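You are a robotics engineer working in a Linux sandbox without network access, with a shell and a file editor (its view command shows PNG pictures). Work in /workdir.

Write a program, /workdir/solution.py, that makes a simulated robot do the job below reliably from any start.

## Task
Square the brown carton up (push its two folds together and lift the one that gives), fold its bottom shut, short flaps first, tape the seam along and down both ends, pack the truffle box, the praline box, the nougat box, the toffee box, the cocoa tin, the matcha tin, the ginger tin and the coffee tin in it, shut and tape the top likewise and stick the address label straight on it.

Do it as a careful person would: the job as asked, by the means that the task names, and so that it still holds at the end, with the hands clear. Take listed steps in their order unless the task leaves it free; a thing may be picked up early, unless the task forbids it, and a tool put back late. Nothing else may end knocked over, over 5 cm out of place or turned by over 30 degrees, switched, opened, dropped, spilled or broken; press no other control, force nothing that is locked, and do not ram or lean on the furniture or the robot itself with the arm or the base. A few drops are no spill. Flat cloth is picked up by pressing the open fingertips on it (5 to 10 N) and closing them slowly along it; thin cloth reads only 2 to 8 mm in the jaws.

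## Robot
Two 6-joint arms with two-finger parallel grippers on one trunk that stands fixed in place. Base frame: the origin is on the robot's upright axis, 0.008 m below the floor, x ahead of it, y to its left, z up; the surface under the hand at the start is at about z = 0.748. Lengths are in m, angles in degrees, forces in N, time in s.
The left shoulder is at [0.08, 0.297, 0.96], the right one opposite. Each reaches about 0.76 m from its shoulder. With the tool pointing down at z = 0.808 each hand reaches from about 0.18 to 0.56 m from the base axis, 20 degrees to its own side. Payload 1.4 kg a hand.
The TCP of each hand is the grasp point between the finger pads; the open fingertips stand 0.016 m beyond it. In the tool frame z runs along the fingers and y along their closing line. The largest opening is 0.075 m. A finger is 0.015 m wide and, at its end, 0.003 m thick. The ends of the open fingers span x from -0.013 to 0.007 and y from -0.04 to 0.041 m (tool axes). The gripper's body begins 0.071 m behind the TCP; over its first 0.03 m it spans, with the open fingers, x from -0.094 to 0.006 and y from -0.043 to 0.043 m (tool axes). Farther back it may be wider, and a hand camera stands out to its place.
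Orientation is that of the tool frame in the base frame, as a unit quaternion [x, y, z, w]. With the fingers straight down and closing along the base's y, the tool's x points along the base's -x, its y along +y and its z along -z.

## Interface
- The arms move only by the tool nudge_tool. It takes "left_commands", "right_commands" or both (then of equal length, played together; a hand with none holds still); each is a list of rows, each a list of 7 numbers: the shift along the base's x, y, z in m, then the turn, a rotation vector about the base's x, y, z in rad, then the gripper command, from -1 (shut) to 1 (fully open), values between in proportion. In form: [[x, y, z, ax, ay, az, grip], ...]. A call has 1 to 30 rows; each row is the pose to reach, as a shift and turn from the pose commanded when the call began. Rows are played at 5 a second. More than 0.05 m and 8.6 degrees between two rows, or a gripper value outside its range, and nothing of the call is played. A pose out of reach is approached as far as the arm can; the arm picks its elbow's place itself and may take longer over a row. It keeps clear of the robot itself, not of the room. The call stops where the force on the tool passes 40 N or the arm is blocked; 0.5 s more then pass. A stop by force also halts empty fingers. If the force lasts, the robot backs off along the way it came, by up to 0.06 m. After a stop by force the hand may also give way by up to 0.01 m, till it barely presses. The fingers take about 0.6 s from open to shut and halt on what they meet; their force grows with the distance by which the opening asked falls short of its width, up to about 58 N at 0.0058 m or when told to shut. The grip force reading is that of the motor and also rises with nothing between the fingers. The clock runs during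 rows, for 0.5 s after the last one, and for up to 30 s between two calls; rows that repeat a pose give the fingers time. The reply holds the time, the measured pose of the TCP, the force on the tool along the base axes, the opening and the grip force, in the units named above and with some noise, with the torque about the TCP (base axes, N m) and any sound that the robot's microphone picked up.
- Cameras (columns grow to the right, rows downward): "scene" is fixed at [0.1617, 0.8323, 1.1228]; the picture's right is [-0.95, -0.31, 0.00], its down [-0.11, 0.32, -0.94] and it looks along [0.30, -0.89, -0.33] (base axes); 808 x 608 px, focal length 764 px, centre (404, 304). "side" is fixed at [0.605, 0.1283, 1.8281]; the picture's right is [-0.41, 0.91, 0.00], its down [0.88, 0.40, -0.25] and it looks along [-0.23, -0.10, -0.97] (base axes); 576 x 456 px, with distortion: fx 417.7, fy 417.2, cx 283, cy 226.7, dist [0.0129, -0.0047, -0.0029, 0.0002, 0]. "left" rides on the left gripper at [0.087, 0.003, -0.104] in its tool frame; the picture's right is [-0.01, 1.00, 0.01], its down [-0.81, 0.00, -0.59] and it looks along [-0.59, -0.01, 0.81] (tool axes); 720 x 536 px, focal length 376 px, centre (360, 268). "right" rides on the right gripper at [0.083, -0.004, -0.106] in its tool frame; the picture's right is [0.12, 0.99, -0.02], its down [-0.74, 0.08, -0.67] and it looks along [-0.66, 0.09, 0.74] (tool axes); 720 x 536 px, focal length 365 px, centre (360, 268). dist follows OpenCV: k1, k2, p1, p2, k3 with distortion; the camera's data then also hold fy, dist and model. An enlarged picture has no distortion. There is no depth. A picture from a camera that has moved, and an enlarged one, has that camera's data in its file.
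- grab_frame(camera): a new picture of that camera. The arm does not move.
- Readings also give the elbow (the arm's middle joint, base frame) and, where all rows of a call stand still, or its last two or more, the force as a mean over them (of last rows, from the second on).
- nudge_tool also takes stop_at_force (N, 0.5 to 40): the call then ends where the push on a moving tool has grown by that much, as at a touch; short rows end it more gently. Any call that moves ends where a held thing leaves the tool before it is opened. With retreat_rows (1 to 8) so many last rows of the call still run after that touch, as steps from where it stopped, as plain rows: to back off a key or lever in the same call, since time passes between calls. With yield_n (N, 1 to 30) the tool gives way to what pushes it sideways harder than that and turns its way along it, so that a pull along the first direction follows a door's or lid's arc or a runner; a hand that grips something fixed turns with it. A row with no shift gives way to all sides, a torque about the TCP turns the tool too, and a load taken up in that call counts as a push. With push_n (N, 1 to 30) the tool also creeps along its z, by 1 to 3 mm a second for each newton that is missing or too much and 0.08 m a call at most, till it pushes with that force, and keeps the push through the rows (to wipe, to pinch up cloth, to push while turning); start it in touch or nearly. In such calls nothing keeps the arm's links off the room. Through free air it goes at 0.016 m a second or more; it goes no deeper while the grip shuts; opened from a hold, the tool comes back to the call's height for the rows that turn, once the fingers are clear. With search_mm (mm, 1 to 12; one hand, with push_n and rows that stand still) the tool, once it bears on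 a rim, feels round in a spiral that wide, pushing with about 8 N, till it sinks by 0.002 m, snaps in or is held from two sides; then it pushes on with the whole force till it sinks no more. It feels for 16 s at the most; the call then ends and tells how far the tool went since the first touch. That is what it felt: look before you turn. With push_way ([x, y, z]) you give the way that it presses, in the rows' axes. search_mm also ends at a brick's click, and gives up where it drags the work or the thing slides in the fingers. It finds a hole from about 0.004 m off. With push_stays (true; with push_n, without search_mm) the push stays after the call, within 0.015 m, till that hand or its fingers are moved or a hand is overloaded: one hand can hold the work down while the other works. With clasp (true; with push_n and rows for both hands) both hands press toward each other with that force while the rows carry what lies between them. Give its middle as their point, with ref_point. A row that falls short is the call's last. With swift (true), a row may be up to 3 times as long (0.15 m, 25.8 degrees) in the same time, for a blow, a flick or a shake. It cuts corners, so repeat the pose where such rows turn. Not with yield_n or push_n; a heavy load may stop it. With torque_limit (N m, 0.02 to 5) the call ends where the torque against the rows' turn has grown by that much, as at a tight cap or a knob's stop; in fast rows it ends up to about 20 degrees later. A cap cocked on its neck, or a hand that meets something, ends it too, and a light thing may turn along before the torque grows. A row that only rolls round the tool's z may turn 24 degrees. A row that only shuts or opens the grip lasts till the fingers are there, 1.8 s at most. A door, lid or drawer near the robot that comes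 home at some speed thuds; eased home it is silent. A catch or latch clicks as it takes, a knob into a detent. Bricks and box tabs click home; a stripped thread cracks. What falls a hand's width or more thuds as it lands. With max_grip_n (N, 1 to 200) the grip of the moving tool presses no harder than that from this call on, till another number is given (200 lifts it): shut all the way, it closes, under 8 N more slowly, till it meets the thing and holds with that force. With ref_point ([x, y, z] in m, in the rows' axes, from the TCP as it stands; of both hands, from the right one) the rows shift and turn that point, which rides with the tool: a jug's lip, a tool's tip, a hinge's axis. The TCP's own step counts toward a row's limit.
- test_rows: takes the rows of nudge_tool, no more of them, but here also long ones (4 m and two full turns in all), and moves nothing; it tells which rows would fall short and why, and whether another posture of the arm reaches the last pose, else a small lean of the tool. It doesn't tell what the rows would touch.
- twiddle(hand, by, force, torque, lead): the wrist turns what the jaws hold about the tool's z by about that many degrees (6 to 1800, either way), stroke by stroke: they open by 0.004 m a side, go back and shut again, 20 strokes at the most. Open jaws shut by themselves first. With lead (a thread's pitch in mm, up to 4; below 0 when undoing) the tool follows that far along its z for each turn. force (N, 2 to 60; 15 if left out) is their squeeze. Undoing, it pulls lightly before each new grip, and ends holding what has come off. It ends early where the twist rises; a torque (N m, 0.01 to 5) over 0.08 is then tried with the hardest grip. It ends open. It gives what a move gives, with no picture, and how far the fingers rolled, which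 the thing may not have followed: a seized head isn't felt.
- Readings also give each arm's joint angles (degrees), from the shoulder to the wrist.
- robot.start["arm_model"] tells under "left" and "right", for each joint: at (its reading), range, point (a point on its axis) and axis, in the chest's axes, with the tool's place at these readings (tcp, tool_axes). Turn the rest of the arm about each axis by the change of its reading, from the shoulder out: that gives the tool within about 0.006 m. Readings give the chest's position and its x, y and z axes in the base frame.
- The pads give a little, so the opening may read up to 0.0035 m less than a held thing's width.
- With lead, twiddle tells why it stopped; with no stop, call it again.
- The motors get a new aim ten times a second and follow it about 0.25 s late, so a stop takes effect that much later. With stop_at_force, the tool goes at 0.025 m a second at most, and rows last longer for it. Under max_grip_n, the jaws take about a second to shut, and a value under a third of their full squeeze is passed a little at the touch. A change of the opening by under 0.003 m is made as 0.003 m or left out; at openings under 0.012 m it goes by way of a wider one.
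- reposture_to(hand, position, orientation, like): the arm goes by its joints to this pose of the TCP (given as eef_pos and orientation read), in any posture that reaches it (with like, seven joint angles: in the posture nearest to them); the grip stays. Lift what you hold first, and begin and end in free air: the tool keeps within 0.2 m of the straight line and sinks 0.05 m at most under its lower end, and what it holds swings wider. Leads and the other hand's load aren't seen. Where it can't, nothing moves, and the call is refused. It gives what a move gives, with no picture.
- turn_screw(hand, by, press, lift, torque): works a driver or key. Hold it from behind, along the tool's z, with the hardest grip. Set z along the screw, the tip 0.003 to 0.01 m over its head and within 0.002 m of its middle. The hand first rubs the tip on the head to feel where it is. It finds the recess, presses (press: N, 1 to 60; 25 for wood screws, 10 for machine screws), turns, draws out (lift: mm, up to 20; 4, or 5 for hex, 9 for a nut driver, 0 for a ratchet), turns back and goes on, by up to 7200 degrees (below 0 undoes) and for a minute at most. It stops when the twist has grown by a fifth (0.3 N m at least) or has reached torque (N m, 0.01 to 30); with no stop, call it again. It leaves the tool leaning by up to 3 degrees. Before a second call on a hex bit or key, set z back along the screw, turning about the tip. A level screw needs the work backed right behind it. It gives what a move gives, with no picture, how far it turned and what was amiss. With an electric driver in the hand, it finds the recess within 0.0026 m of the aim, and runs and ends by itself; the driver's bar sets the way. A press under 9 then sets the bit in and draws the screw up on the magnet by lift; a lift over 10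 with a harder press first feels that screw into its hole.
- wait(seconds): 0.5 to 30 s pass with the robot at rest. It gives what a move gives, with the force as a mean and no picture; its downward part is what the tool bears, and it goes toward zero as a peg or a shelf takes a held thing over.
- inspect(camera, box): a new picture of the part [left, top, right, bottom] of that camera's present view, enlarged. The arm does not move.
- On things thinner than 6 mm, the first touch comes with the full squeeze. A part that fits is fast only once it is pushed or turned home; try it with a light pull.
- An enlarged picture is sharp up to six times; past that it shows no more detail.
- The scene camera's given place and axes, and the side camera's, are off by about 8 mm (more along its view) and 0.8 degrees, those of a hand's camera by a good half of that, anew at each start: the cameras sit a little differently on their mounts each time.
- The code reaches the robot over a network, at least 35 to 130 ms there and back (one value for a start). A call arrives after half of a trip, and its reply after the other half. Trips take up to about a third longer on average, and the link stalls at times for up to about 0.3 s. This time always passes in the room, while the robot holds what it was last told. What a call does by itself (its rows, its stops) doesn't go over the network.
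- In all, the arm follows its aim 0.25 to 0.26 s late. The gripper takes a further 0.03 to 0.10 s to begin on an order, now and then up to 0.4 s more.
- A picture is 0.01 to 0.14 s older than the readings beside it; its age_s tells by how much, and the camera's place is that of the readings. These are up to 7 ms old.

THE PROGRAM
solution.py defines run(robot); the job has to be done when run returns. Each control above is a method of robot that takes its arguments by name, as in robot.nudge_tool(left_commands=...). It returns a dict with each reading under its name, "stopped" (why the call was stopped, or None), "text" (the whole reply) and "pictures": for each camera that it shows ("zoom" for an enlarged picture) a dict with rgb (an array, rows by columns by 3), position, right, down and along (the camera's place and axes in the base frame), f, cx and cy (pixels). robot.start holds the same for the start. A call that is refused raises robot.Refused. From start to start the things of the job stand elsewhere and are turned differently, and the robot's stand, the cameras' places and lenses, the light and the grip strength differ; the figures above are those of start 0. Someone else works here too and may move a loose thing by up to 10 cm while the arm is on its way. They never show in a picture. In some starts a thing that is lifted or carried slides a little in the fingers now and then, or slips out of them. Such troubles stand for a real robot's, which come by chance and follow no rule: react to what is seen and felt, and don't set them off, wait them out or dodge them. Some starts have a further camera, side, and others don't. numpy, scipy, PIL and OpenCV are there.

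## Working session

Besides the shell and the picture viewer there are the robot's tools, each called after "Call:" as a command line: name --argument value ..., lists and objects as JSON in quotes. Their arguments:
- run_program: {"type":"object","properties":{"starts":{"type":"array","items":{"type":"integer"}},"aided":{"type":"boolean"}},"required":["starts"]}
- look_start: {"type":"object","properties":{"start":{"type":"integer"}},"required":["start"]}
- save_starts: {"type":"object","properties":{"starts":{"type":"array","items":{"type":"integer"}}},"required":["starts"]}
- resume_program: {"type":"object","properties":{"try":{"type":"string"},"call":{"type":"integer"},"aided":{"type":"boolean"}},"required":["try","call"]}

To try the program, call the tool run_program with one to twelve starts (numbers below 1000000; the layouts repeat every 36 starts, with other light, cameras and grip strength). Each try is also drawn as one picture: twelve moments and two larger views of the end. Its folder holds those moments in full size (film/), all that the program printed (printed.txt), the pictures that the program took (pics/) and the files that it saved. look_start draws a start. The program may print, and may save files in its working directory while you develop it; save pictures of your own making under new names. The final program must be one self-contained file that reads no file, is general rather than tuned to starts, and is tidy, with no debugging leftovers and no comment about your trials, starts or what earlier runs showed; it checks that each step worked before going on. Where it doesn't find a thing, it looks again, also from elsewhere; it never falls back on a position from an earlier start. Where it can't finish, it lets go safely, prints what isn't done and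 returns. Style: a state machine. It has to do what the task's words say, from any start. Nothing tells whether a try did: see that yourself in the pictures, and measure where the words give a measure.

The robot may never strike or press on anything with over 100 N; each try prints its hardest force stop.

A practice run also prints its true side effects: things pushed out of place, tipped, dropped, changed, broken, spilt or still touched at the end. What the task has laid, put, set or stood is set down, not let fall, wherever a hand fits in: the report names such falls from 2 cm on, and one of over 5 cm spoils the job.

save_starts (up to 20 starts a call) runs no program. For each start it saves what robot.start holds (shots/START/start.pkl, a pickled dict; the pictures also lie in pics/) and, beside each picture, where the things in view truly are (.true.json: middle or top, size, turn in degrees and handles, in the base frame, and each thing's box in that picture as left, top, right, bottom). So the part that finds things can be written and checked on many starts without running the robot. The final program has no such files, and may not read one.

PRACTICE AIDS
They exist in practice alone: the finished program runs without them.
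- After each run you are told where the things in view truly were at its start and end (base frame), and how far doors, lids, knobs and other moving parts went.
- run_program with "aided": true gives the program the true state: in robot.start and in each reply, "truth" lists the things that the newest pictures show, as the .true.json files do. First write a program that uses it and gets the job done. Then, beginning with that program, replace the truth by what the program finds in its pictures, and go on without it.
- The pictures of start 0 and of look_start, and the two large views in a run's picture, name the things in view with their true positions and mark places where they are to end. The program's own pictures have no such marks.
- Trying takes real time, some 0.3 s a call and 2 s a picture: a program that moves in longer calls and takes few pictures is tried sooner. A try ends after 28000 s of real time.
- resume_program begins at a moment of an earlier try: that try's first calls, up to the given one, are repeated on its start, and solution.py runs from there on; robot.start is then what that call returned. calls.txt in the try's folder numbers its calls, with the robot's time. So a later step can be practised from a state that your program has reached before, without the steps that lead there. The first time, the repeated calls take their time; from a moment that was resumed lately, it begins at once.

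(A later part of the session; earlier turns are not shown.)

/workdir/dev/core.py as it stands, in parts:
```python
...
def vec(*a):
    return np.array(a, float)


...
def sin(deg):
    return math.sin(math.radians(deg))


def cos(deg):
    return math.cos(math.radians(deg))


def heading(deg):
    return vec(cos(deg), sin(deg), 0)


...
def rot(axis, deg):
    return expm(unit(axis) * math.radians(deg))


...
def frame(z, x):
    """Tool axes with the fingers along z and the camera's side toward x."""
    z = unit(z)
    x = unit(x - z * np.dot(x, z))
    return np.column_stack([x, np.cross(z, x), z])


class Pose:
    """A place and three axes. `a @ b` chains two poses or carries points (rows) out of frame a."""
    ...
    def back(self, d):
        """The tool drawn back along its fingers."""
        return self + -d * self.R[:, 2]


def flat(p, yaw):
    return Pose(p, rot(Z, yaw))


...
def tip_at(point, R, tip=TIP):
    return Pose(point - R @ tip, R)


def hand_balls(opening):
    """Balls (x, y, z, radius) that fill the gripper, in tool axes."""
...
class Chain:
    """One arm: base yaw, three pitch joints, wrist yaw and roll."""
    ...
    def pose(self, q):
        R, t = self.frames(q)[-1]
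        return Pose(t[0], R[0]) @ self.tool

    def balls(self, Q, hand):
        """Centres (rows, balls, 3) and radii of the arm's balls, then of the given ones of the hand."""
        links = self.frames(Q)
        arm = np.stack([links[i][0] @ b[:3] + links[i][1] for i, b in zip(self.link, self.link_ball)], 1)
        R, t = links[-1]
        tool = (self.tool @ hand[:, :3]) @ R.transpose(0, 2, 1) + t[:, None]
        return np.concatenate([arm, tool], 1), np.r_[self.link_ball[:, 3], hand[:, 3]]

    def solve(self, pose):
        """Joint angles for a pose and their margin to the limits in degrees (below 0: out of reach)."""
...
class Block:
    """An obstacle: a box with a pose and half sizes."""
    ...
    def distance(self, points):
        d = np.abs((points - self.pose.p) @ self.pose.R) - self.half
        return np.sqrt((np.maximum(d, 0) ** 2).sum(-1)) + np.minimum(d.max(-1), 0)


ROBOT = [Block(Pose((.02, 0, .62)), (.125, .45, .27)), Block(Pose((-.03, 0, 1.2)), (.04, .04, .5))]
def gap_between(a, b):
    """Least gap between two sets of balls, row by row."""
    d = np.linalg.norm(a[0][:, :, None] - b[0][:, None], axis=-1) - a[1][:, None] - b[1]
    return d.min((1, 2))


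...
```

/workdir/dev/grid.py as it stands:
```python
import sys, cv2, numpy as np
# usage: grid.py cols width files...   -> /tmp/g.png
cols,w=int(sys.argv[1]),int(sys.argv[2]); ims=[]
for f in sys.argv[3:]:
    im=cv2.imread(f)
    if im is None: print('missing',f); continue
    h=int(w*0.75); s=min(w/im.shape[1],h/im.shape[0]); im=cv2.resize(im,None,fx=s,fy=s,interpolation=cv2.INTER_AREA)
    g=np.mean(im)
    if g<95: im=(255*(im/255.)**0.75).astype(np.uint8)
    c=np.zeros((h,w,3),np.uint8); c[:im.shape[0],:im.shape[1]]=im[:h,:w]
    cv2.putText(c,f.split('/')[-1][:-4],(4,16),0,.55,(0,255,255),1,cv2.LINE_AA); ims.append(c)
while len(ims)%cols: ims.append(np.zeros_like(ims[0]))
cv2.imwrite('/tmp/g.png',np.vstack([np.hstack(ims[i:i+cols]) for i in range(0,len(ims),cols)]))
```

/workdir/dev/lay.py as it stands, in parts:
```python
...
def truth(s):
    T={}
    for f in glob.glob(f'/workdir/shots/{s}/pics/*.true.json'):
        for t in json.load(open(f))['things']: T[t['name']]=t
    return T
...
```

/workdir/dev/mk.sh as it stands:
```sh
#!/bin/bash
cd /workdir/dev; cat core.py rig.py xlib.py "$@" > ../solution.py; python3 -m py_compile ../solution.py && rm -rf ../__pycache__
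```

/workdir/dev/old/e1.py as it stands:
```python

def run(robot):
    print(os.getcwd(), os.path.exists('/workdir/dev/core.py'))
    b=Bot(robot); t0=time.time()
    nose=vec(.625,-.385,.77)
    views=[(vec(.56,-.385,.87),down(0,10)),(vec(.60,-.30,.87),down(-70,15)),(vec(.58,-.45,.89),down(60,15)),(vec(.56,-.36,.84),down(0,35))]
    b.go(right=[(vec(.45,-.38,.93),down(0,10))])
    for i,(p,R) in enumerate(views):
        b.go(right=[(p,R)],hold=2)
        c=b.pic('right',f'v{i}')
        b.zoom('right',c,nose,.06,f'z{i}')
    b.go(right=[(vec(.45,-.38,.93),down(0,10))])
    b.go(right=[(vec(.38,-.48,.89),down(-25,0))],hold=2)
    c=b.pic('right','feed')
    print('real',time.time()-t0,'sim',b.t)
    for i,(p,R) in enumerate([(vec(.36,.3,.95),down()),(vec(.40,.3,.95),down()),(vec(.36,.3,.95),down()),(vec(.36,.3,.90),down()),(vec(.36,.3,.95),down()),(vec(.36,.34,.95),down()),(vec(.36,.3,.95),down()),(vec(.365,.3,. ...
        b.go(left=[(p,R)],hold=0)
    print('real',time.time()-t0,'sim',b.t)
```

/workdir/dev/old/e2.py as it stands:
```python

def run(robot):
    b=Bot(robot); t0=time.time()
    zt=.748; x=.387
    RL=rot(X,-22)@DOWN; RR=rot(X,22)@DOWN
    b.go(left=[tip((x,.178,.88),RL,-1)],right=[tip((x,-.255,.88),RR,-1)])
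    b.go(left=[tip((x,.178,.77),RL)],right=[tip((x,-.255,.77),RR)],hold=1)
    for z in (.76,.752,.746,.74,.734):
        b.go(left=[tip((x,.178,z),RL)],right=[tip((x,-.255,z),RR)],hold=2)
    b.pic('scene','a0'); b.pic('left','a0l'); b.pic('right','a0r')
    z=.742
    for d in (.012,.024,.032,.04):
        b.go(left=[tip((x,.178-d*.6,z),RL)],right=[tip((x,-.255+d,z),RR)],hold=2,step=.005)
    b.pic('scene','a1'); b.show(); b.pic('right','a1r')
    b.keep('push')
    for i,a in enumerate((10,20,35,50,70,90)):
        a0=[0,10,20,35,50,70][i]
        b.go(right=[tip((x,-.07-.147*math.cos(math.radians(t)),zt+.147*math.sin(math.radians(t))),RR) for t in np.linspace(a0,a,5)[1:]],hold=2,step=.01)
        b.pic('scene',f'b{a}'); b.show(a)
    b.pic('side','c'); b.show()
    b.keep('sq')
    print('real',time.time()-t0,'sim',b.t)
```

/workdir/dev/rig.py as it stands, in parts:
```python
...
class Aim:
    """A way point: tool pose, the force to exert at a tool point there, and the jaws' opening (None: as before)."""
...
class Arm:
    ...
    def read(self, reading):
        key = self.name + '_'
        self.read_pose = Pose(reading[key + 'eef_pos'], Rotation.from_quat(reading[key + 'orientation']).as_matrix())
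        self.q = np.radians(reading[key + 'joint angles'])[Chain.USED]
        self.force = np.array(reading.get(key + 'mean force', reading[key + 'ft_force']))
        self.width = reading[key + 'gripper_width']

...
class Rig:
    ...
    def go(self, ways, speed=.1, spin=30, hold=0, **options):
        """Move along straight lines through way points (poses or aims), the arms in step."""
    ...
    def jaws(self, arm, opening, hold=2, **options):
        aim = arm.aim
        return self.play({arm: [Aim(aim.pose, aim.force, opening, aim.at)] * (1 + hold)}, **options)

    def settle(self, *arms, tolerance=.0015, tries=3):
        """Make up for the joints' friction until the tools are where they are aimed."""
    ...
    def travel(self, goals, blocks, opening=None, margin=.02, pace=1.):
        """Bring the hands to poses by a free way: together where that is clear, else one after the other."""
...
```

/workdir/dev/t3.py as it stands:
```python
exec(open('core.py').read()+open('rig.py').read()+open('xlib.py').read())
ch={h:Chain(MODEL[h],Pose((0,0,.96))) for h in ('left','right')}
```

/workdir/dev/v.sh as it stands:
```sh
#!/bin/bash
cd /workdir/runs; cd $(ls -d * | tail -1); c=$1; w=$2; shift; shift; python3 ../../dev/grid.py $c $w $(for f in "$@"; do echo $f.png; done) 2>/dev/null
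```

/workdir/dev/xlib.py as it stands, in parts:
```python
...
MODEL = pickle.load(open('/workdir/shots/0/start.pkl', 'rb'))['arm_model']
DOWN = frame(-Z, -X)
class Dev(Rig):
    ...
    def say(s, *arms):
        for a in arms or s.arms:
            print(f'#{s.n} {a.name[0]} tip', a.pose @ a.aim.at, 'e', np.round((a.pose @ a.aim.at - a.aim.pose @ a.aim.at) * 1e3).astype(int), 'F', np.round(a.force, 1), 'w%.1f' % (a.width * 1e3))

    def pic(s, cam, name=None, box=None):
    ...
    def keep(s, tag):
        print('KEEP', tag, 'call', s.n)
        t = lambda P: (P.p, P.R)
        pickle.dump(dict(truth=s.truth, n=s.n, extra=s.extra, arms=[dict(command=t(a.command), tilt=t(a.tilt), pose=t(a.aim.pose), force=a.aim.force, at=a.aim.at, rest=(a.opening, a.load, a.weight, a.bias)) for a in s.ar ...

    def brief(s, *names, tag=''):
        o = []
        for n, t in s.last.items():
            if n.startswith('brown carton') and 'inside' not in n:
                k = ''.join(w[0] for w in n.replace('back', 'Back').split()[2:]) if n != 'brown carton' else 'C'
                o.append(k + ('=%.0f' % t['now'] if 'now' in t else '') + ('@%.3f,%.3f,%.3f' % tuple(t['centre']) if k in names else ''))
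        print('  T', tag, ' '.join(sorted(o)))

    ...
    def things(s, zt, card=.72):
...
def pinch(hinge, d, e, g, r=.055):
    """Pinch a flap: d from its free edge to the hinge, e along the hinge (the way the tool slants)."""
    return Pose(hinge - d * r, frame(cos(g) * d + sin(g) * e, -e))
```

View /workdir/start0/pics/000_scene.png

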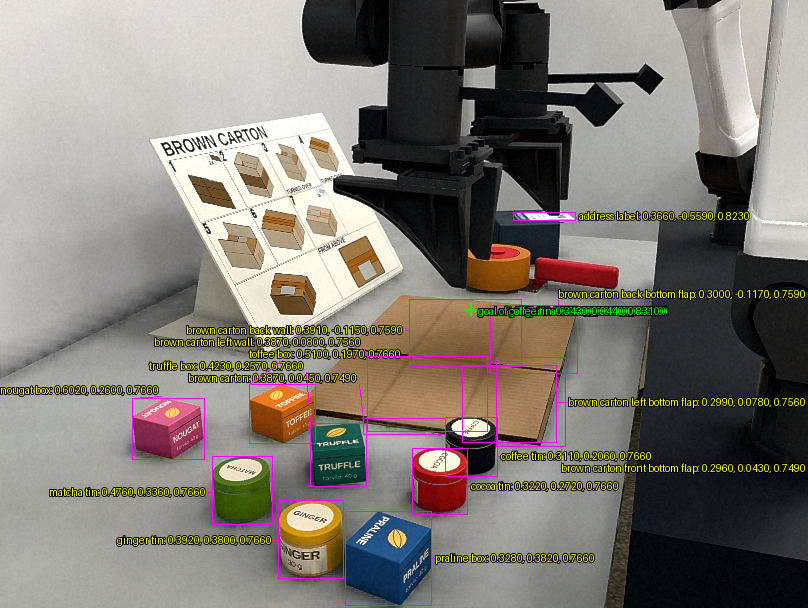

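View /workdir/start0/pics/000_side.png

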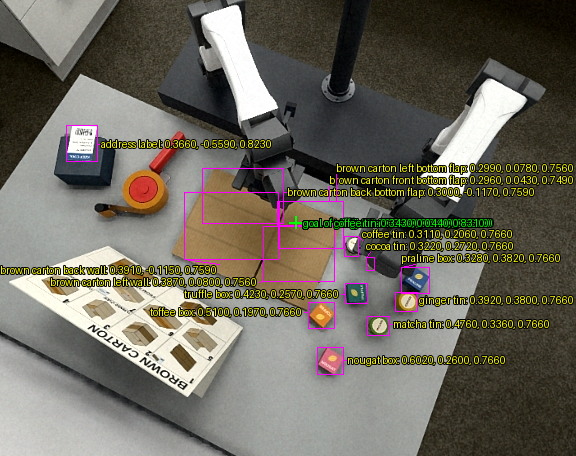

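```bash
cd /workdir/dev; cat old/e7.py; echo ------; cat e1.py; echo -----; cat e2.py; ls ../runs; cat old/xlib.py | tail -50
```

```text
def run(robot):
    b=resume(robot,'/workdir/runs/009_start0/keep_touch.pkl')
    x=.387; zt=.748
    RL=rot(X,-24)@DOWN; RR=rot(X,24)@DOWN
    cl=b.L.p+vec(0,-.001,0); cr=b.Rh.p.copy()
    def arc(a): return cr+vec(0,.16*(math.cos(.035)-math.cos(math.radians(a))),.16*(math.sin(math.radians(a))-.035))
    b.go(left=[loaded(b.L,cl,RL,(0,-16,0))],right=[loaded(b.Rh,cr,RR,(0,16,0))],step=.01,turn=3,say=False)
    for a,F in ((15,16),(30,6),(45,4),(60,3),(75,2),(90,1.5)):
        R2=rot(X,-24-10*min(1,max(0,a-30)/45))@DOWN
        c2=tip(cl+RL@vec(-.003,0,.016),R2)[0]
        b.go(left=[loaded(b.L,c2,R2,(0,-F,0))],right=[loaded(b.Rh,arc(a)-vec(0,0,.01*max(0,a-45)/45),RR,(0,F,0))],hold=1,step=.008,turn=2,say=a>50)
        b.pic('scene',f'b{a}'); b.show(a)
    b.keep('sq')
    p=b.Rh.p.copy()
    for over in (0,.03,.06):
        b.go(right=[(p+vec(0,over+.005,-.01),RR)],step=.008,hold=2)
        b.pic('scene',f'o{over}'); b.show('over')
        b.go(right=[(p+vec(0,-.10,-.01),RR)],step=.008,hold=5,say=False)
        b.pic('scene',f'r{over}'); b.show('released')
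------

def run(robot):
    b=Dev(robot,n=55); L,R=b.arms; zt=.748; w=.1185
    from json import load
    for t in load(open('/workdir/shots/0/pics/000_side.true.json'))['things']: b.truth.setdefault(t['name'],t)
    b.truth['red tape gun']=dict(centre=[.36,-.37,.777],yaw=-8,tilt=0)
    b.go({L:L.pose+vec(0,.06,.10),R:R.pose+vec(0,-.06,.02)},hold=2)
    b.pic('scene'); b.brief('C','lw','rw')
    # over-bend: left tip is the stop on the left wall, right tip pushes the right wall
    x=.389; A=b.c('brown carton')[1]+.115
    def wall(A,a,s,side):
        d=vec(0,-cos(a),sin(a)); n=vec(0,sin(a),cos(a))*side
        return vec(x,A-(.23 if side<0 else 0),zt+.0035)+d*s+n*.0035
    RL=rot(X,-60)@DOWN; RR=rot(X,30)@DOWN
    def tube(a):
        c=(wall(A,a,.08,1)+wall(A,a,.08,-1))/2
        return Block(Pose(c),(.13,.125+abs(.08*cos(a)),.085))
    b.travel({L:tip_at(wall(A,76,.06,1)+Y*.03,RL),R:tip_at(wall(A,76,.12,-1)-Y*.04,RR)},b.things(zt)+[tube(76)])
    b.pic('scene','a'); b.say()
    stop=wall(A,90,.06,1)
    def at(a):
        A2=stop[1]+.0566/sin(a)*cos(a)-.0035/sin(a)
        return {L:tip_at(stop,RL),R:tip_at(wall(A2,a,.125,-1),RR)}
    b.go(at(76),speed=.04)
    for top in (125,140):
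        ws=[at(a) for a in range(80,top+1,5)]
        b.go({h:[w[h] for w in ws] for h in b.arms},speed=.05,hold=3); b.pic('scene',f'o{top}'); b.brief('C',tag=top); b.say()
        ws=[at(a) for a in range(top,55,-5)]
        b.go({h:[w[h] for w in ws] for h in b.arms},speed=.05,hold=3); b.pic('scene',f'r{top}'); b.brief('C',tag='rel')
    b.keep('bent')
-----

def run(robot):
    b=Dev(robot,'020_start0/bent'); L,R=b.arms; zt=.748; w=.1185; K=vec(-.013,0,.016)
    b.go({L:L.pose+vec(0,.04,.03),R:R.pose+vec(0,-.08,.02)},hold=4)
    b.pic('scene'); b.brief('C','lw','rw')
    c=(b.c('left wall')+b.c('right wall'))/2; a=b.truth['brown carton left wall']['now']
    def aims(c,th,gap=0,F=0):
        d=rot(Y,40+th)@X; off=rot(Y,th)@vec(-.015,0,0)
        return {h:Aim(clasp_pose(c+off,n,d,w+gap,35),n*F+Z*(.45 if F else 0),0,K) for h,n in ((L,-Y),(R,Y))}
    def go(ws,**k): b.go({h:[w[h] for w in ws] for h in b.arms},**k)
    b.travel({h:k.pose for h,k in aims(c,0,.04).items()},b.things(zt)+[Block(Pose(c),(.13,.14,.085))])
    go([aims(c,0,.01)],speed=.05); b.settle(L,R); b.say()
    go([aims(c,0,0),aims(c,0,0,8)],speed=.03,hold=2); b.say()
    b.pic('scene','b'); b.brief('C','lw','rw')
    def at(th): return vec(c[0]-.03*th/90,c[1]+(0-c[1])*th/90,zt+.02+.13*sin(th)+.083*cos(th))
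    for ths in ((0,),(15,30,45),(60,75,90)):
        go([aims(at(t),t,0,8) for t in ths],hold=1,speed=.07,spin=20); b.say()
        b.pic('scene',f'c{ths[-1]}'); b.brief('lw','rw','lbf','ltf')
    b.keep('up')
    e=at(90)-Z*.022
    go([aims(e,90,0,8)],hold=2,speed=.03)
    b.pic('scene','d'); b.brief('C','lw','rw')
    go([aims(e,90,0,0),aims(e,90,.04)],hold=2,speed=.04)
    b.pic('scene','e'); b.brief('C','lw','rw','lbf','ltf')
    b.keep('stand')
002_start1
004_start1
005_start0
006_start0
007_start0
008_start0
009_start0
010_start0
011_start0
012_start0
013_start6
014_start6
015_start6
016_start0
017_start0
018_start0
019_start0
020_start0
021_start0
022_start0
    """Way points that interpolate the joints."""
    q0 = h.chain.solve(h.cp, h.cR)[0]; out = []
    for ps in poses:
        q1, m = h.chain.solve(ps[0], ps[1])
        if m < 0: raise RuntimeError(f'jway {ps[0]} q {np.round(np.degrees(q1))} {m}')
        n = int(np.degrees(np.abs(q1 - q0).max()) / 4) + 1
        out += [(*h.chain.fk(q0 + (q1 - q0) * i / n), ps[2] if len(ps) > 2 else g) for i in range(1, n + 1)]
        q0 = q1
    return out


def gun_cmd(h, P, t, phi, gr, F=vec(0, 0, 0), n=-Z, fix=np.eye(3)):
    """Command that holds the roller at P, pushing with F there, and bears the gun's weight."""
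    p, R = gun_at(P, t, phi, (gr[0], fix @ gr[1]), n)
    G = R @ (fix @ gr[1]).T
    com = P + G @ (vec(.015, 0, 0) - ROLLER); W = vec(0, 0, 4.4)
    q, e = h.chain.solve(p, R)
    if e < 0: raise RuntimeError(f'gun pose {np.round(np.degrees(q))} {e}')
    return h.chain.fk(q + h.chain.jac(q).T @ np.r_[F + W, np.cross(P - p, F) + np.cross(com - p, W)] / KP)
def hull(w=0.):
    P=[]
    for s in (1,-1):
        for x in (-.013,.007):
            for y in (0,.0023): P.append((x,s*(w/2+y),.016))
        for x,y in ((-.094,.004),(.007,.024),(-.05,.024)): P.append((x,s*(w/2+y),-.062))
        for x in (-.094,.006):
            for z in (-.071,-.101): P.append((x,s*.043,z))
    for z in (-.11,-.16,-.2):
        for a in range(0,360,45): P.append((-.044+.04*math.cos(math.radians(a)),.04*math.sin(math.radians(a)),z))
    for d in np.vstack([np.eye(3),-np.eye(3)]): P.append(tuple(vec(.095,0,-.118)+.018*d))
    return np.array(P)


TIP = vec(-.003, 0, .016)


def clasp_pose(c, n, d, w, g=30):
    """Open fingertips on a wall: c carton centre, n inward normal, d the way the tool leans."""
    R = frame(math.cos(math.radians(g)) * n + math.sin(math.radians(g)) * d, d)
    return c - n * w - R @ vec(-.013, 0, .016), R


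def brief(b, *names):
    o = []
    for n, t in b.last.items():
        if n.startswith('brown carton') and 'inside' not in n:
            k = ''.join(w[0] for w in n.split()[2:]) if n != 'brown carton' else 'C'
            k = {'bw': 'Bw', 'bbf': 'Bb', 'btf': 'Bt'}.get(k, k)
            o.append(k + ('=%.0f' % t['now'] if 'now' in t else '') + ('@%.3f,%.3f,%.3f' % tuple(t['centre']) if k in names else ''))
    print('  T', ' '.join(o))
```

```bash
cd /workdir/runs; ls 022_start0 | head -30; ls 002_start1 004_start1 005_start0 | head -80; ../dev/v.sh 2 700 a b c0 c1
```

```text
a.png
b.png
c0.png
c1.png
calls.txt
film
film.png
log.pkl
pics
pinched.pkl
printed.txt
solution.py
002_start1:
calls.txt
card.png
film
film.png
gun.png
pics
printed.txt
solution.py

004_start1:
calls.txt
feed.png
film
film.png
log.pkl
pics
printed.txt
solution.py
v0.png
v1.png
v2.png
v3.png
z0.png
z1.png
z2.png
z3.png

005_start0:
a0.png
a0l.png
a0r.png
a1.png
a1r.png
b10.png
b20.png
b35.png
b50.png
b70.png
b90.png
c.png
calls.txt
film
film.png
keep_push.pkl
keep_sq.pkl
log.pkl
pics
printed.txt
solution.py
```

View /tmp/g.png

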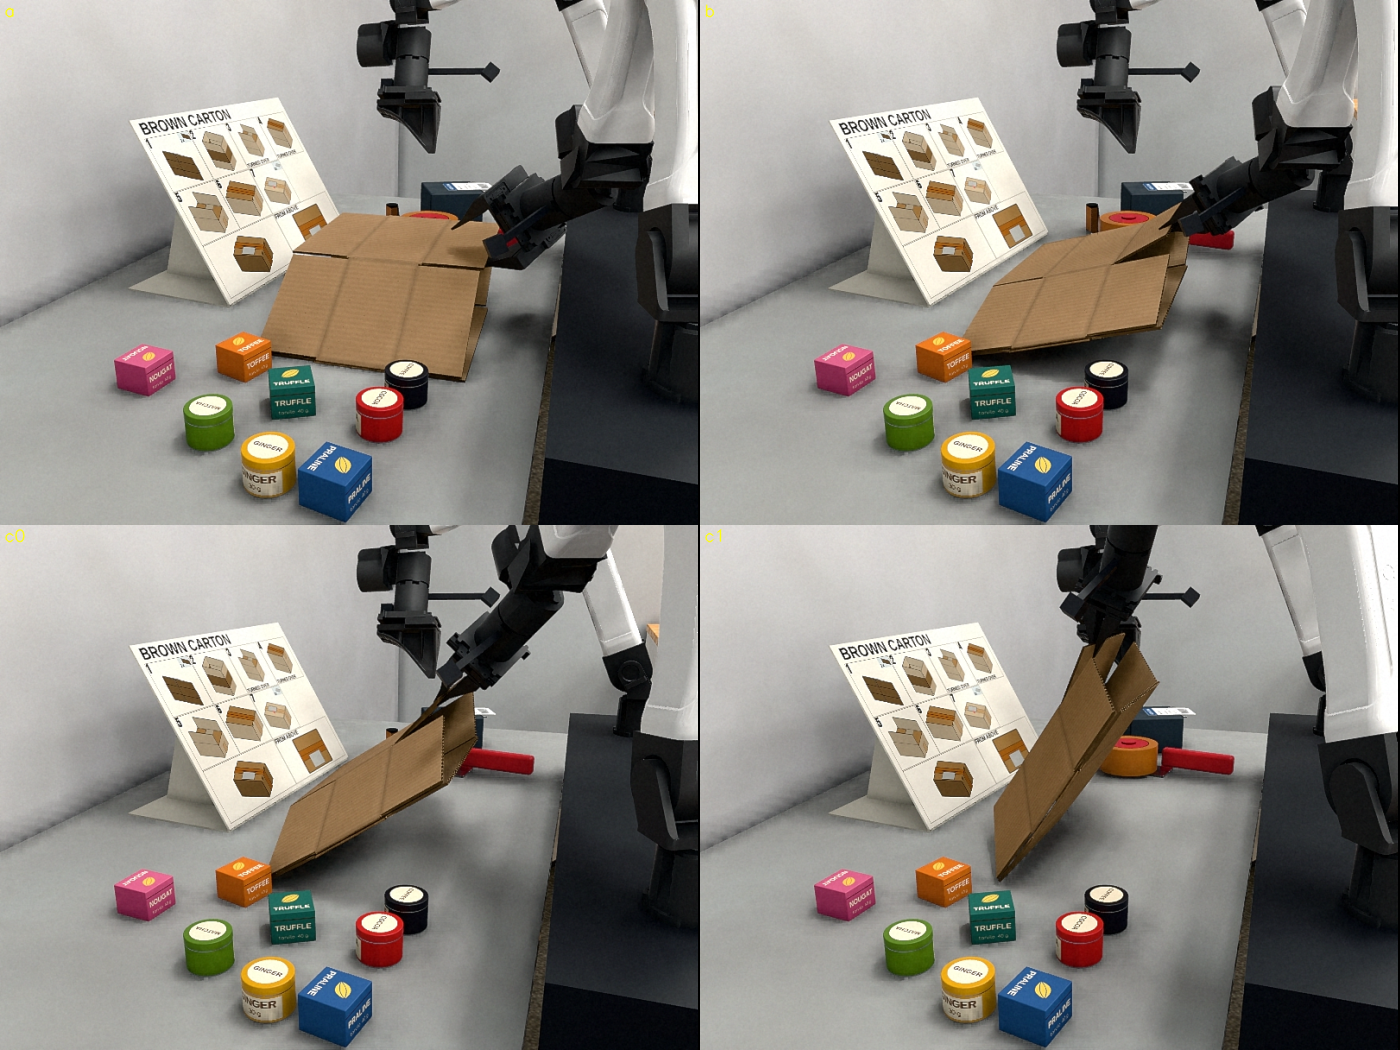

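View /workdir/runs/002_start1/card.png

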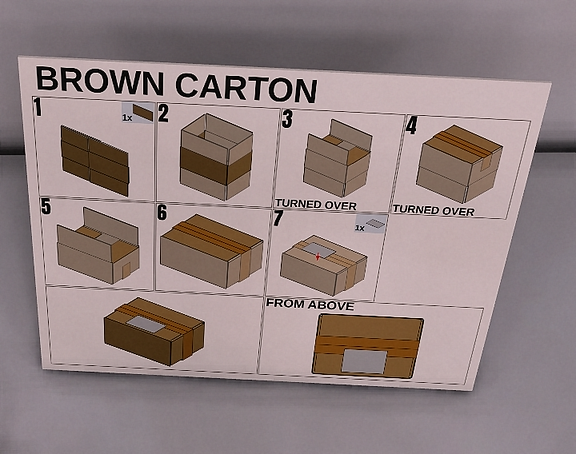

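View /workdir/runs/002_start1/gun.png

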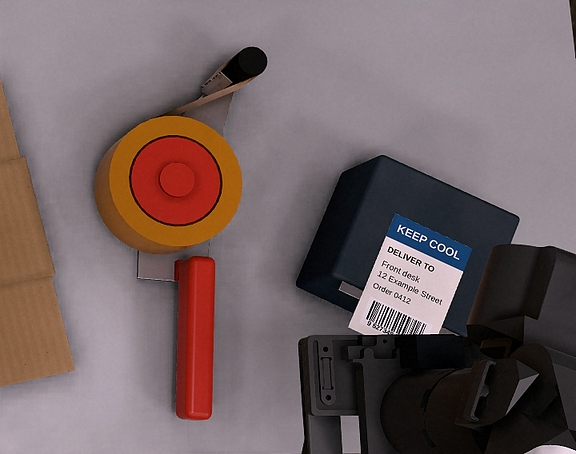

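```bash
cd /workdir/dev; cat > /tmp/a.py <<'E'
from t3 import *
zt=.748
def st(P,al,th,lead,g,off=0):
    R=rot(Z,al)@rot(Y,th); a,u,e=R@X,R@Z,-R@Y
    H=P-.181*a+.156*u+(.036+off)*e
    return pinch(H,rot(Z,al)@rot(Y,th+lead)@X,e,g)
P0=vec(.52,.045,zt); P1=vec(.356,-.078,zt)
for g in (20,30,40,50,60):
  print(g,[ (int(ch['left'].solve(p)[1]), round((p@vec(-.044,0,-.166))[0],2)) for p in [st(P0,0,0,5,g),st(P0,0,0,15,g),st(P0*.7+P1*.3,15,20,25,g),st(P0*.3+P1*.7,35,30,25,g),st(P1,50,40,25,g),st(P1,50,55,25,g),st(P1,50,75,15,g),st(P1,50,90,0,g),st(P1,50,90,0,g).back(.05)]])
E
./q < /tmp/a.py
```

```text
20 [(3, np.float64(0.11)), (26, np.float64(0.12)), (49, np.float64(0.21)), (-29, np.float64(0.25)), (-77, np.float64(0.29)), (-44, np.float64(0.36)), (-19, np.float64(0.44)), (-4, np.float64(0.47)), (-16, np.float64(0.46))]
30 [(-5, np.float64(0.12)), (18, np.float64(0.13)), (55, np.float64(0.2)), (13, np.float64(0.23)), (-38, np.float64(0.26)), (-5, np.float64(0.34)), (20, np.float64(0.42)), (31, np.float64(0.45)), (24, np.float64(0.43))]
40 [(-13, np.float64(0.13)), (12, np.float64(0.14)), (62, np.float64(0.2)), (47, np.float64(0.22)), (3, np.float64(0.25)), (34, np.float64(0.32)), (44, np.float64(0.39)), (51, np.float64(0.43)), (45, np.float64(0.4))]
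50 [(-21, np.float64(0.14)), (5, np.float64(0.15)), (52, np.float64(0.21)), (55, np.float64(0.21)), (47, np.float64(0.23)), (55, np.float64(0.3)), (63, np.float64(0.37)), (70, np.float64(0.41)), (64, np.float64(0.38))]
60 [(-26, np.float64(0.16)), (-2, np.float64(0.17)), (43, np.float64(0.22)), (59, np.float64(0.21)), (50, np.float64(0.22)), (69, np.float64(0.29)), (72, np.float64(0.36)), (67, np.float64(0.39)), (61, np.float64(0.36))]
```

```bash
cd /workdir/dev; cat > e4.py <<'E'

def run(robot):
    b=Dev(robot,'020_start0/bent'); L,R=b.arms; zt=.748
    b.go({L:L.pose+vec(0,.04,.03),R:R.pose+vec(0,-.10,.02)},hold=4)
    b.pic('scene'); b.brief('C','lw','rw','Bw')
    c=(b.c('left wall')+b.c('right wall'))/2; Bw=b.c('back wall')
    def st(P,al,th,lead,g=48):
        Q=rot(Z,al)@rot(Y,th); a,u,e=Q@X,Q@Z,-Q@Y
        return pinch(P-.181*a+.157*u+.036*e,rot(Z,al)@rot(Y,th+lead)@X,e,g)
    P0=vec(Bw[0]+.1305,Bw[1]+.036,zt); P1=vec(.356,-.078,zt)
    first=st(P0,0,0,20); low=first+vec(-.003,0,-.015)
    b.travel({L:low.back(.06),R:Pose((.3,-.36,.92),DOWN)},b.things(zt)+[Block(Pose(c),(.13,.14,.085))],opening=.06)
    b.go({L:low},speed=.06); b.pic('scene','a')
    b.go({L:[Aim(first,opening=.02)]},speed=.04); b.jaws(L,0); b.say(L)
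    b.pic('scene','b'); b.brief('C','Bw')
    b.keep('pinched')
    for i,(s,al,th,lead) in enumerate(((.3,15,15,20),(.7,35,28,20),(1,50,38,20),(1,50,55,20),(1,50,75,12),(1,50,90,0))):
        b.go({L:st(P0+(P1-P0)*s,al,th,lead)},speed=.07,spin=20,hold=2); b.say(L)
        b.pic('scene',f'c{i}'); b.brief('C','Bw')
    b.keep('stood')
    b.jaws(L,.03); b.go({L:L.pose.back(.05)},speed=.05,hold=2)
    b.pic('scene','d'); b.brief('C','Bw','lw','rw'); b.pic('side','e'); b.brief('C','Bw','lw','rw')
    b.keep('free')
E
./mk.sh e4.py
```

```text
(no output)
```

Call:
resume_program --try "020_start0" --call 68 --aided true

```text
start 0: the program ran to its end; ended at 130 s after 24 calls; force stops 0; side effects: none; picture: runs/023_start0/film.png
truly, at the start (base frame, m): brown carton middle [0.387, 0.045, 0.749], turned -89.0 degrees; truffle box middle [0.423, 0.257, 0.766], turned -152.0 degrees; brown carton inside top [0.343, 0.044, 0.831], turned -89.0 degrees; praline box middle [0.328, 0.382, 0.766], turned 79.0 degrees; nougat box middle [0.602, 0.26, 0.766], turned 83.0 degrees; toffee box middle [0.51, 0.197, 0.766], turned -107.0 degrees; cocoa tin middle [0.322, 0.272, 0.766], turned 84.0 degrees; matcha tin middle [0.476, 0.336, 0.766], turned -6.0 degrees; ginger tin middle [0.392, 0.38, 0.766], turned 173.0 degrees; coffee tin middle [0.311, 0.206, 0.766], turned 79.0 degrees; address label middle [0.366, -0.559, 0.823], turned -68.0 degrees; brown carton back bottom flap middle [0.3, -0.117, 0.759], turned to 0.0 degrees (shut 90.0, open 0.0); brown carton front bottom flap middle [0.296, 0.043, 0.749], turned to 0.0 degrees (shut 90.0, open 0.0); brown carton left bottom flap middle [0.299, 0.078, 0.756], turned to 0.0 degrees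 (shut 90.0, open 0.0); brown carton back wall middle [0.391, -0.115, 0.759], turned to 178.0 degrees (shut 90.0, open 0.0); brown carton left wall middle [0.387, 0.08, 0.756], turned to 2.0 degrees (shut 90.0, open 0.0)
truly, at the end (base frame, m): brown carton middle [0.338, -0.086, 0.879], turned -42.0 degrees; truffle box middle [0.423, 0.257, 0.766], turned -152.0 degrees; praline box middle [0.328, 0.382, 0.766], turned 79.0 degrees; nougat box middle [0.602, 0.26, 0.766], turned 83.0 degrees; toffee box middle [0.51, 0.197, 0.766], turned -107.0 degrees; cocoa tin middle [0.322, 0.272, 0.766], turned 84.0 degrees; matcha tin middle [0.476, 0.336, 0.766], turned -6.0 degrees; ginger tin middle [0.392, 0.38, 0.766], turned 173.0 degrees; coffee tin middle [0.311, 0.206, 0.766], turned 79.0 degrees; address label middle [0.366, -0.559, 0.823], turned -68.0 degrees; brown carton back bottom flap middle [0.48, -0.006, 0.971], turned to 0.5 degrees (shut 90.0, open 0.0); brown carton left bottom flap middle [0.322, 0.032, 0.967], turned to -0.0 degrees (shut 90.0, open 0.0); brown carton back wall middle [0.48, -0.006, 0.879], turned to 109.6 degrees (shut 90.0, open 0.0); brown carton front bottom flap middle [0.338, -0.086, 0.971], turned to -0.0 degrees (shut 90.0, open 0.0); brown carton right bottom flap middle [0.496, -0.124, 0.967], turned to -0.0 degrees (shut 90.0, open 0.0); red tape gun middle [0.37, -0.36, 0.777], turned -11.0 degrees
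truly, parts that move: brown carton back bottom flap turns from 90 (shut) to 0 (open) degrees: 0 at the start, -12.1 to 1.2 on the way, 0.5 at the end; brown carton front bottom flap turns from 90 (shut) to 0 (open) degrees: 0 at the start, 0 to 0 on the way, -0 at the end; brown carton left bottom flap turns from 90 (shut) to 0 (open) degrees: 0 at the start, 0 to 0 on the way, -0 at the end; brown carton back wall turns from 90 (shut) to 0 (open) degrees: 178 at the start, 102.7 to 178 on the way, 109.6 at the end; brown carton left wall turns from 90 (shut) to 0 (open) degrees: 2 at the start, 2 to 88.3 on the way, 77.3 at the end; brown carton right wall turns from 90 (shut) to 0 (open) degrees: 88.3 at the start, 58.5 to 88.3 on the way, 58.5 at the end; brown carton right top flap turns from 90 (shut) to 0 (open) degrees: -0 at the start, -0 to -0 on the way, -0 at the end; brown carton right bottom flap turns from 90 (shut) to 0 (open) degrees: -0 at the start, -0 to -0 on the way, -0 at the end
  T  C@0.385,-0.010,0.749 lbf=-0 ltf=1 lw=77@0.387,0.089,0.830 rtf=-0 rw=77@0.383,-0.144,0.829
#75 l tip [ 0.2941 -0.0463  0.9252] e [-2 -5  4] F [-0.3 -0.3 -1.1] w2.9
  T  Bbf=-12 Bw=105@0.389,-0.048,0.913 C@0.376,-0.007,0.755 fbf=-0 lbf=-0 rbf=-0
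KEEP pinched call 76
#77 l tip [ 0.3198 -0.1116  0.9774] e [ 2 -2  4] F [-0.   3.6 -0.1] w2.9
  T  Bbf=-10 Bw=115@0.403,-0.090,0.932 C@0.332,-0.038,0.794 fbf=-0 lbf=-0 rbf=-0
#79 l tip [ 0.3385 -0.1593  1.0096] e [1 1 3] F [-0.5  4.4 -1.2] w2.9
  T  Bbf=-8 Bw=121@0.394,-0.119,0.937 C@0.276,-0.099,0.826 fbf=-0 rbf=-0 rw=59
#81 l tip [ 0.3509 -0.1631  1.0251] e [2 1 3] F [ 0.2  5.3 -2.2] w2.9
  T  Bbf=-8 Bw=122@0.385,-0.118,0.939 C@0.253,-0.138,0.844 fbf=-0 rbf=-0 rw=58
#83 l tip [ 0.3988 -0.1027  1.0219] e [-4 -2 -9] F [ 2.9 -5.3  0.8] w2.9
  T  Bbf=-2 Bw=110@0.407,-0.086,0.920 C@0.268,-0.159,0.874 fbf=-0 lbf=-0 rbf=-0
#85 l tip [ 0.4561 -0.0344  1.0014] e [-4 -3 -9] F [ 2.8 -2.7  0.2] w2.9
  T  Bbf=-2 Bw=110@0.453,-0.033,0.898 C@0.311,-0.111,0.882 fbf=-0 lbf=-0 rbf=-0
#87 l tip [0.4904 0.002  0.9829] e [-5 -8  7] F [ 1.  -1.8  2.8] w2.9
  T  Bbf=1 Bw=110@0.481,-0.004,0.880 C@0.338,-0.084,0.885 fbf=-0 lbf=-0 rbf=-0
KEEP stood call 88
  T  Bbf=0 Bw=110@0.480,-0.006,0.879 C@0.338,-0.086,0.879 fbf=-0 lbf=-0 rbf=-0
  T  Bbf=0 Bw=110@0.480,-0.006,0.879 C@0.338,-0.086,0.879 fbf=-0 lbf=-0 rbf=-0
KEEP free call 92
```

```bash
cd /workdir/dev; ./v.sh 3 540 b c0 c1 c2 c3 c4 c5 d e
```

```text
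(no output)
```

View /tmp/g.png

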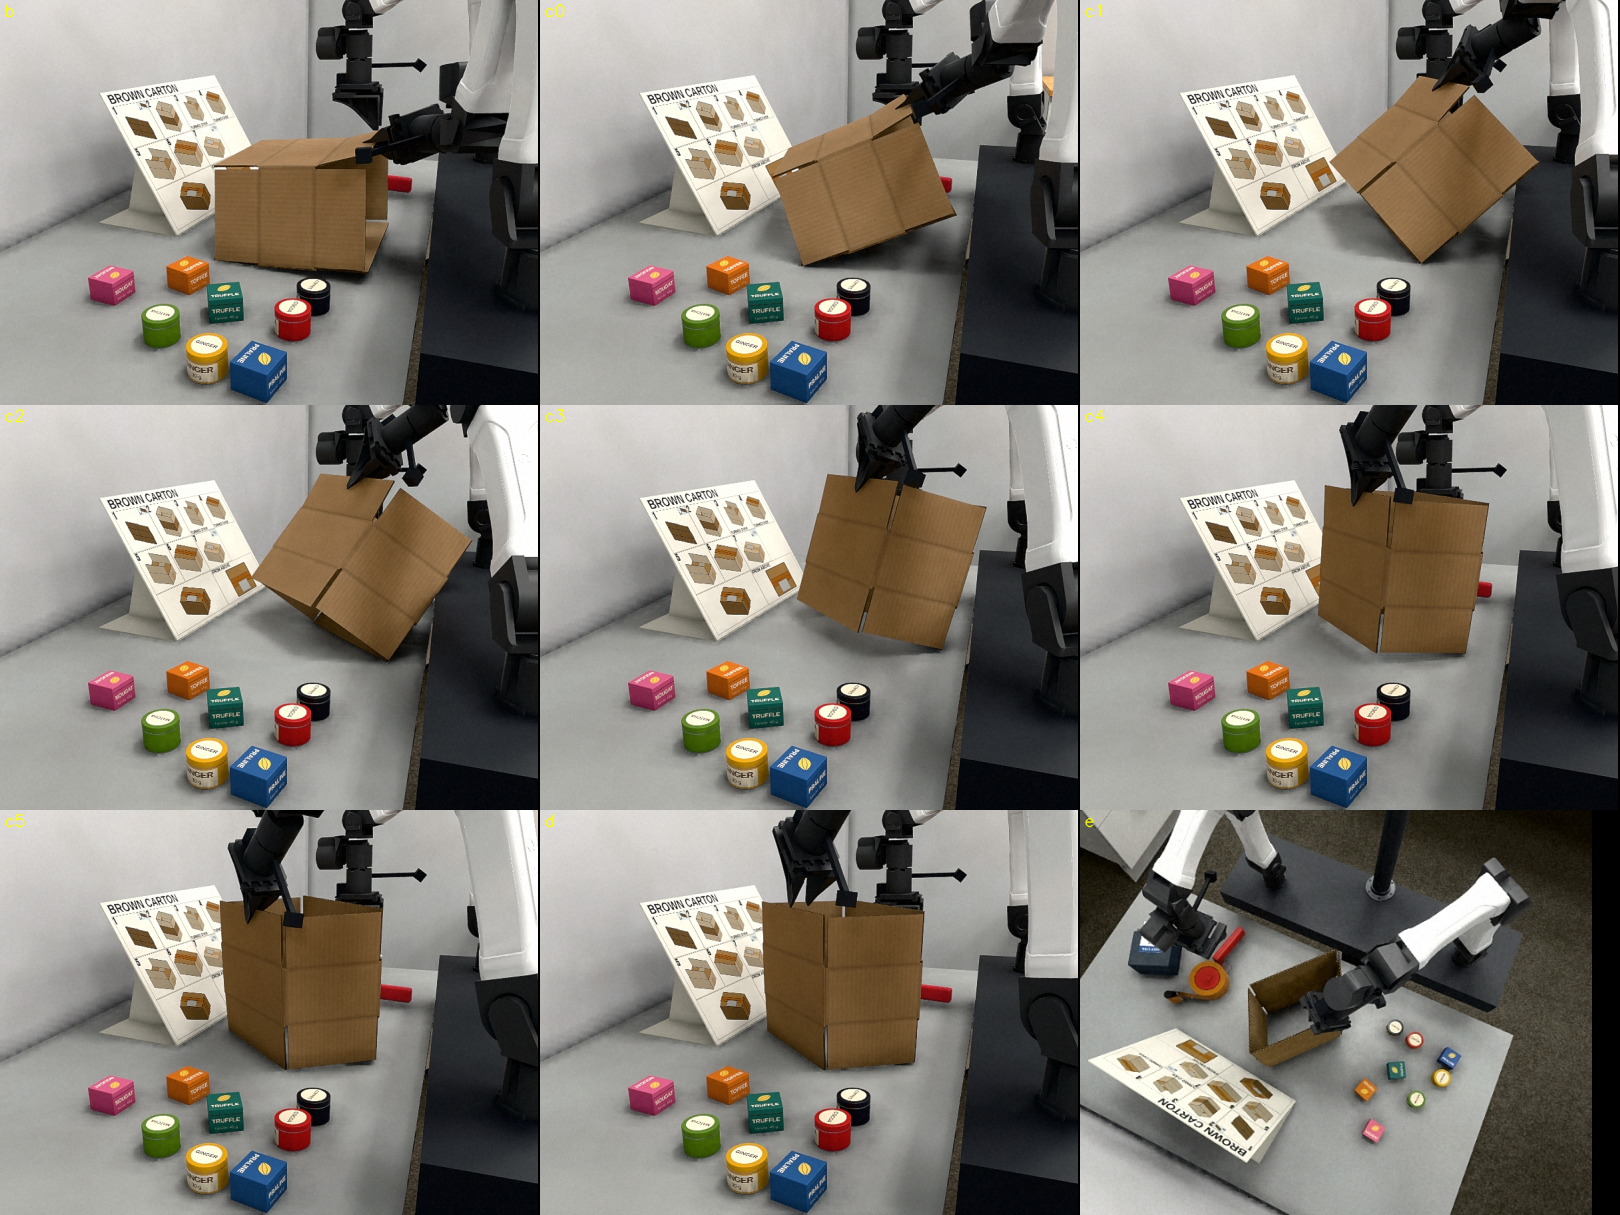

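```bash
cd /workdir/dev
cat > box.py <<'E'


# ---------------------------------------------------------------- the carton

LONG, SHORT, WALL, FLAP, BOARD = .23, .16, .101, .08, .0035


class Carton:
    """The upright carton. Its frame lies in the middle of the upper hinges, x toward the right end."""

    def __init__(self, pose, depth, corner=90):
        self.pose, self.depth, self.corner = pose, depth, corner
        self.folds = {'left': 0, 'right': 0, 'front': 0, 'back': 0}

    def hinge(self, side):
        """Middle of a flap's hinge, the wall's outward normal and half the hinge's length."""
        u, up = self.pose.R[:, 0], self.pose.R[:, 2]
        across = self.pose.R @ heading(self.corner)
        sign = 1 if side in ('right', 'back') else -1
        if side in ('front', 'back'):
            return self.pose.p + sign * across * SHORT / 2, sign * np.cross(up, u), LONG / 2
        return self.pose.p + sign * u * LONG / 2 - up * BOARD, sign * np.cross(across, up), SHORT / 2

    def flap(self, side, fold):
        """Frame on the middle of the hinge: z toward the flap's free edge, x out of its outer face."""
        at, out, _ = self.hinge(side)
        up = self.pose.R[:, 2]
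        return Pose(at, frame(cos(fold) * up - sin(fold) * out, cos(fold) * out + sin(fold) * up))

    def blocks(self, without=()):
        blocks = []
        for side, fold in self.folds.items():
            half = self.hinge(side)[2]
            blocks.append(Block(self.flap(side, 0) @ Pose((0, 0, -self.depth / 2)), (.002, half, self.depth / 2)))
            if side not in without:
                blocks.append(Block(self.flap(side, fold) @ Pose((0, 0, FLAP / 2)), (.002, half, FLAP / 2)))
        return blocks
E
cat > mk.sh <<'E'
#!/bin/bash
cd /workdir/dev; cat core.py rig.py box.py xlib.py "$@" > ../solution.py; python3 -m py_compile ../solution.py && rm -rf ../__pycache__
E
cat > t3.py <<'E'
exec(open('core.py').read()+open('rig.py').read()+open('box.py').read()+open('xlib.py').read())
ch={h:Chain(MODEL[h],Pose((0,0,.96))) for h in ('left','right')}
def chk(h,pose,blocks,w=0):
    q,m=ch[h].solve(pose); c,r=ch[h].balls(q,hand_balls(w))
    return int(m), int(1e3*min((b.distance(c[0])-r).min() for b in blocks))
def both(pl,pr,wl=0,wr=0):
    return int(1e3*gap_between(ch['left'].balls(ch['left'].solve(pl)[0],hand_balls(wl)),ch['right'].balls(ch['right'].solve(pr)[0],hand_balls(wr)))[0])
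E
cat > /tmp/a.py <<'E'
from t3 import *
zt=.748
C=Carton(flat((.409,-.046,zt+.181),-42),.181)
u,v=C.pose.R[:,0],C.pose.R[:,1]
for a,rho,ll,lr in ((-20,.055,30,25),(0,.055,30,25),(45,.055,25,15),(90,.05,15,5),(120,.05,10,0),(150,.05,10,0)):
    pl=tip_at(C.flap('left',a)@vec(.004,0,rho),frame(-Z*cos(ll)+u*sin(ll),-u),vec(.007,0,.016))
    pr=tip_at(C.flap('right',a)@vec(.006,-.03,rho),frame(-Z*cos(lr)+v*sin(lr),-v))
    B=C.blocks(('left','right'))
    print(a,chk('left',pl,B),chk('right',pr,B),both(pl,pr),pr.p)
print('pinch front')
for g in (-50,-30,-15,0,15,30,50):
  for s in (1,-1):
    o=[]
    for cor in (70,90,120,150):
        back=C.hinge('back')[0]
        H=back-C.pose.R@heading(cor)*SHORT
        pr=pinch(H,-Z,s*u,g); pl=pinch(back,-Z,u,48)
        o.append((chk('right',pr,ROBOT),both(pl,pr)))
    print(g,s,o)
E
./q < /tmp/a.py
```

```text
-20 (41, 55) (25, 22) 176 [ 0.4862 -0.1686  0.9884]
0 (40, 56) (26, 21) 139 [ 0.4725 -0.1563  0.9937]
45 (34, 55) (16, 24) 49 [ 0.4439 -0.1273  0.9833]
90 (25, 36) (10, 21) -5 [ 0.4343 -0.115   0.9472]
120 (23, 30) (7, 13) -13 [ 0.438  -0.1165  0.9217]
150 (30, 19) (11, 8) 18 [ 0.4499 -0.1273  0.9012]
pinch front
-50 1 [((-8, 21), 78), ((-17, 21), 105), ((-43, 21), 130), ((-100, 21), 131)]
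-50 -1 [((4, 21), 53), ((15, 21), 61), ((24, 21), 0), ((13, 21), -37)]
-30 1 [((1, 21), 64), ((-5, 21), 92), ((-32, 21), 97), ((-77, 21), 97)]
-30 -1 [((9, 21), 37), ((16, 21), 30), ((19, 21), 1), ((11, 21), -15)]
-15 1 [((5, 21), 39), ((2, 21), 80), ((-11, 21), 79), ((-56, 21), 72)]
-15 -1 [((10, 21), 19), ((13, 21), 23), ((14, 21), 12), ((6, 21), 26)]
0 1 [((8, 21), 28), ((7, 21), 63), ((0, 21), 72), ((-33, 21), 49)]
0 -1 [((8, 21), 16), ((9, 21), 34), ((5, 21), 43), ((-13, 21), 33)]
15 1 [((9, 21), 21), ((11, 21), 44), ((10, 21), 72), ((-11, 21), 31)]
15 -1 [((5, 21), 22), ((3, 21), 40), ((-5, 21), 55), ((-25, 21), 55)]
30 1 [((7, 21), 16), ((14, 21), 33), ((18, 21), 48), ((8, 21), 31)]
30 -1 [((0, 21), 24), ((-5, 21), 60), ((-20, 21), 69), ((-52, 21), 79)]
50 1 [((1, 21), 29), ((13, 21), 23), ((27, 21), 10), ((27, 21), 17)]
50 -1 [((-12, 21), 46), ((-21, 21), 70), ((-48, 21), 98), ((-84, 21), 108)]
```

```bash
cd /workdir/dev; cat >> xlib.py <<'E'


def true_carton(b, zt, legs=True):
    t = b.truth['brown carton']; yaw = t['yaw']
    f, k = b.c('brown carton'), b.c('back wall')
    d = rot(Z, -yaw) @ (k - f)
    mid = (f + k) / 2; h = .181 if legs else .1045
    return Carton(flat((mid[0], mid[1], zt + h), yaw), h, math.degrees(math.acos(d[0] / .16)))
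E
cat > e5.py <<'E'

def run(robot):
    b=Dev(robot,'023_start0/free'); L,R=b.arms; zt=.748
    C=true_carton(b,zt); print(C.pose.p,C.corner)
    u,v=C.pose.R[:,0],C.pose.R[:,1]; KL=vec(.007,0,.016)
    def at(a):
        rho=.055; ll=np.interp(a,(0,90,150),(30,28,15)); lr=np.interp(a,(0,45,90,120),(25,15,5,0))
        C.corner=np.interp(a,(0,60),(70,85))
        return {L:Aim(tip_at(C.flap('left',a)@vec(.004,0,rho),frame(-Z*cos(ll)+u*sin(ll),-u),KL),at=KL),
                R:Aim(tip_at(C.flap('right',a)@vec(.006,-.025,rho),frame(-Z*cos(lr)+v*sin(lr),-v)))}
    def go(As,**k):
        ws=[at(a) for a in As]; b.go({h:[w[h] for w in ws] for h in b.arms},**k)
    B=b.things(zt)+C.blocks()
    b.travel({h:k.pose for h,k in at(-25).items()},B,opening=0)
    go([-10],speed=.04); b.settle(L,R)
    for As in ((0,15,30),(45,60),(75,90),(60,30,0),(30,60,90,105,120),(90,60,30)):
        go(As,speed=.04,hold=3); b.say(); b.pic('side',f'a{b.n}'); b.brief('C',tag=As[-1])
    b.pic('scene','e'); b.brief('C')
    b.keep('f')
E
./mk.sh e5.py
```

```text
(no output)
```

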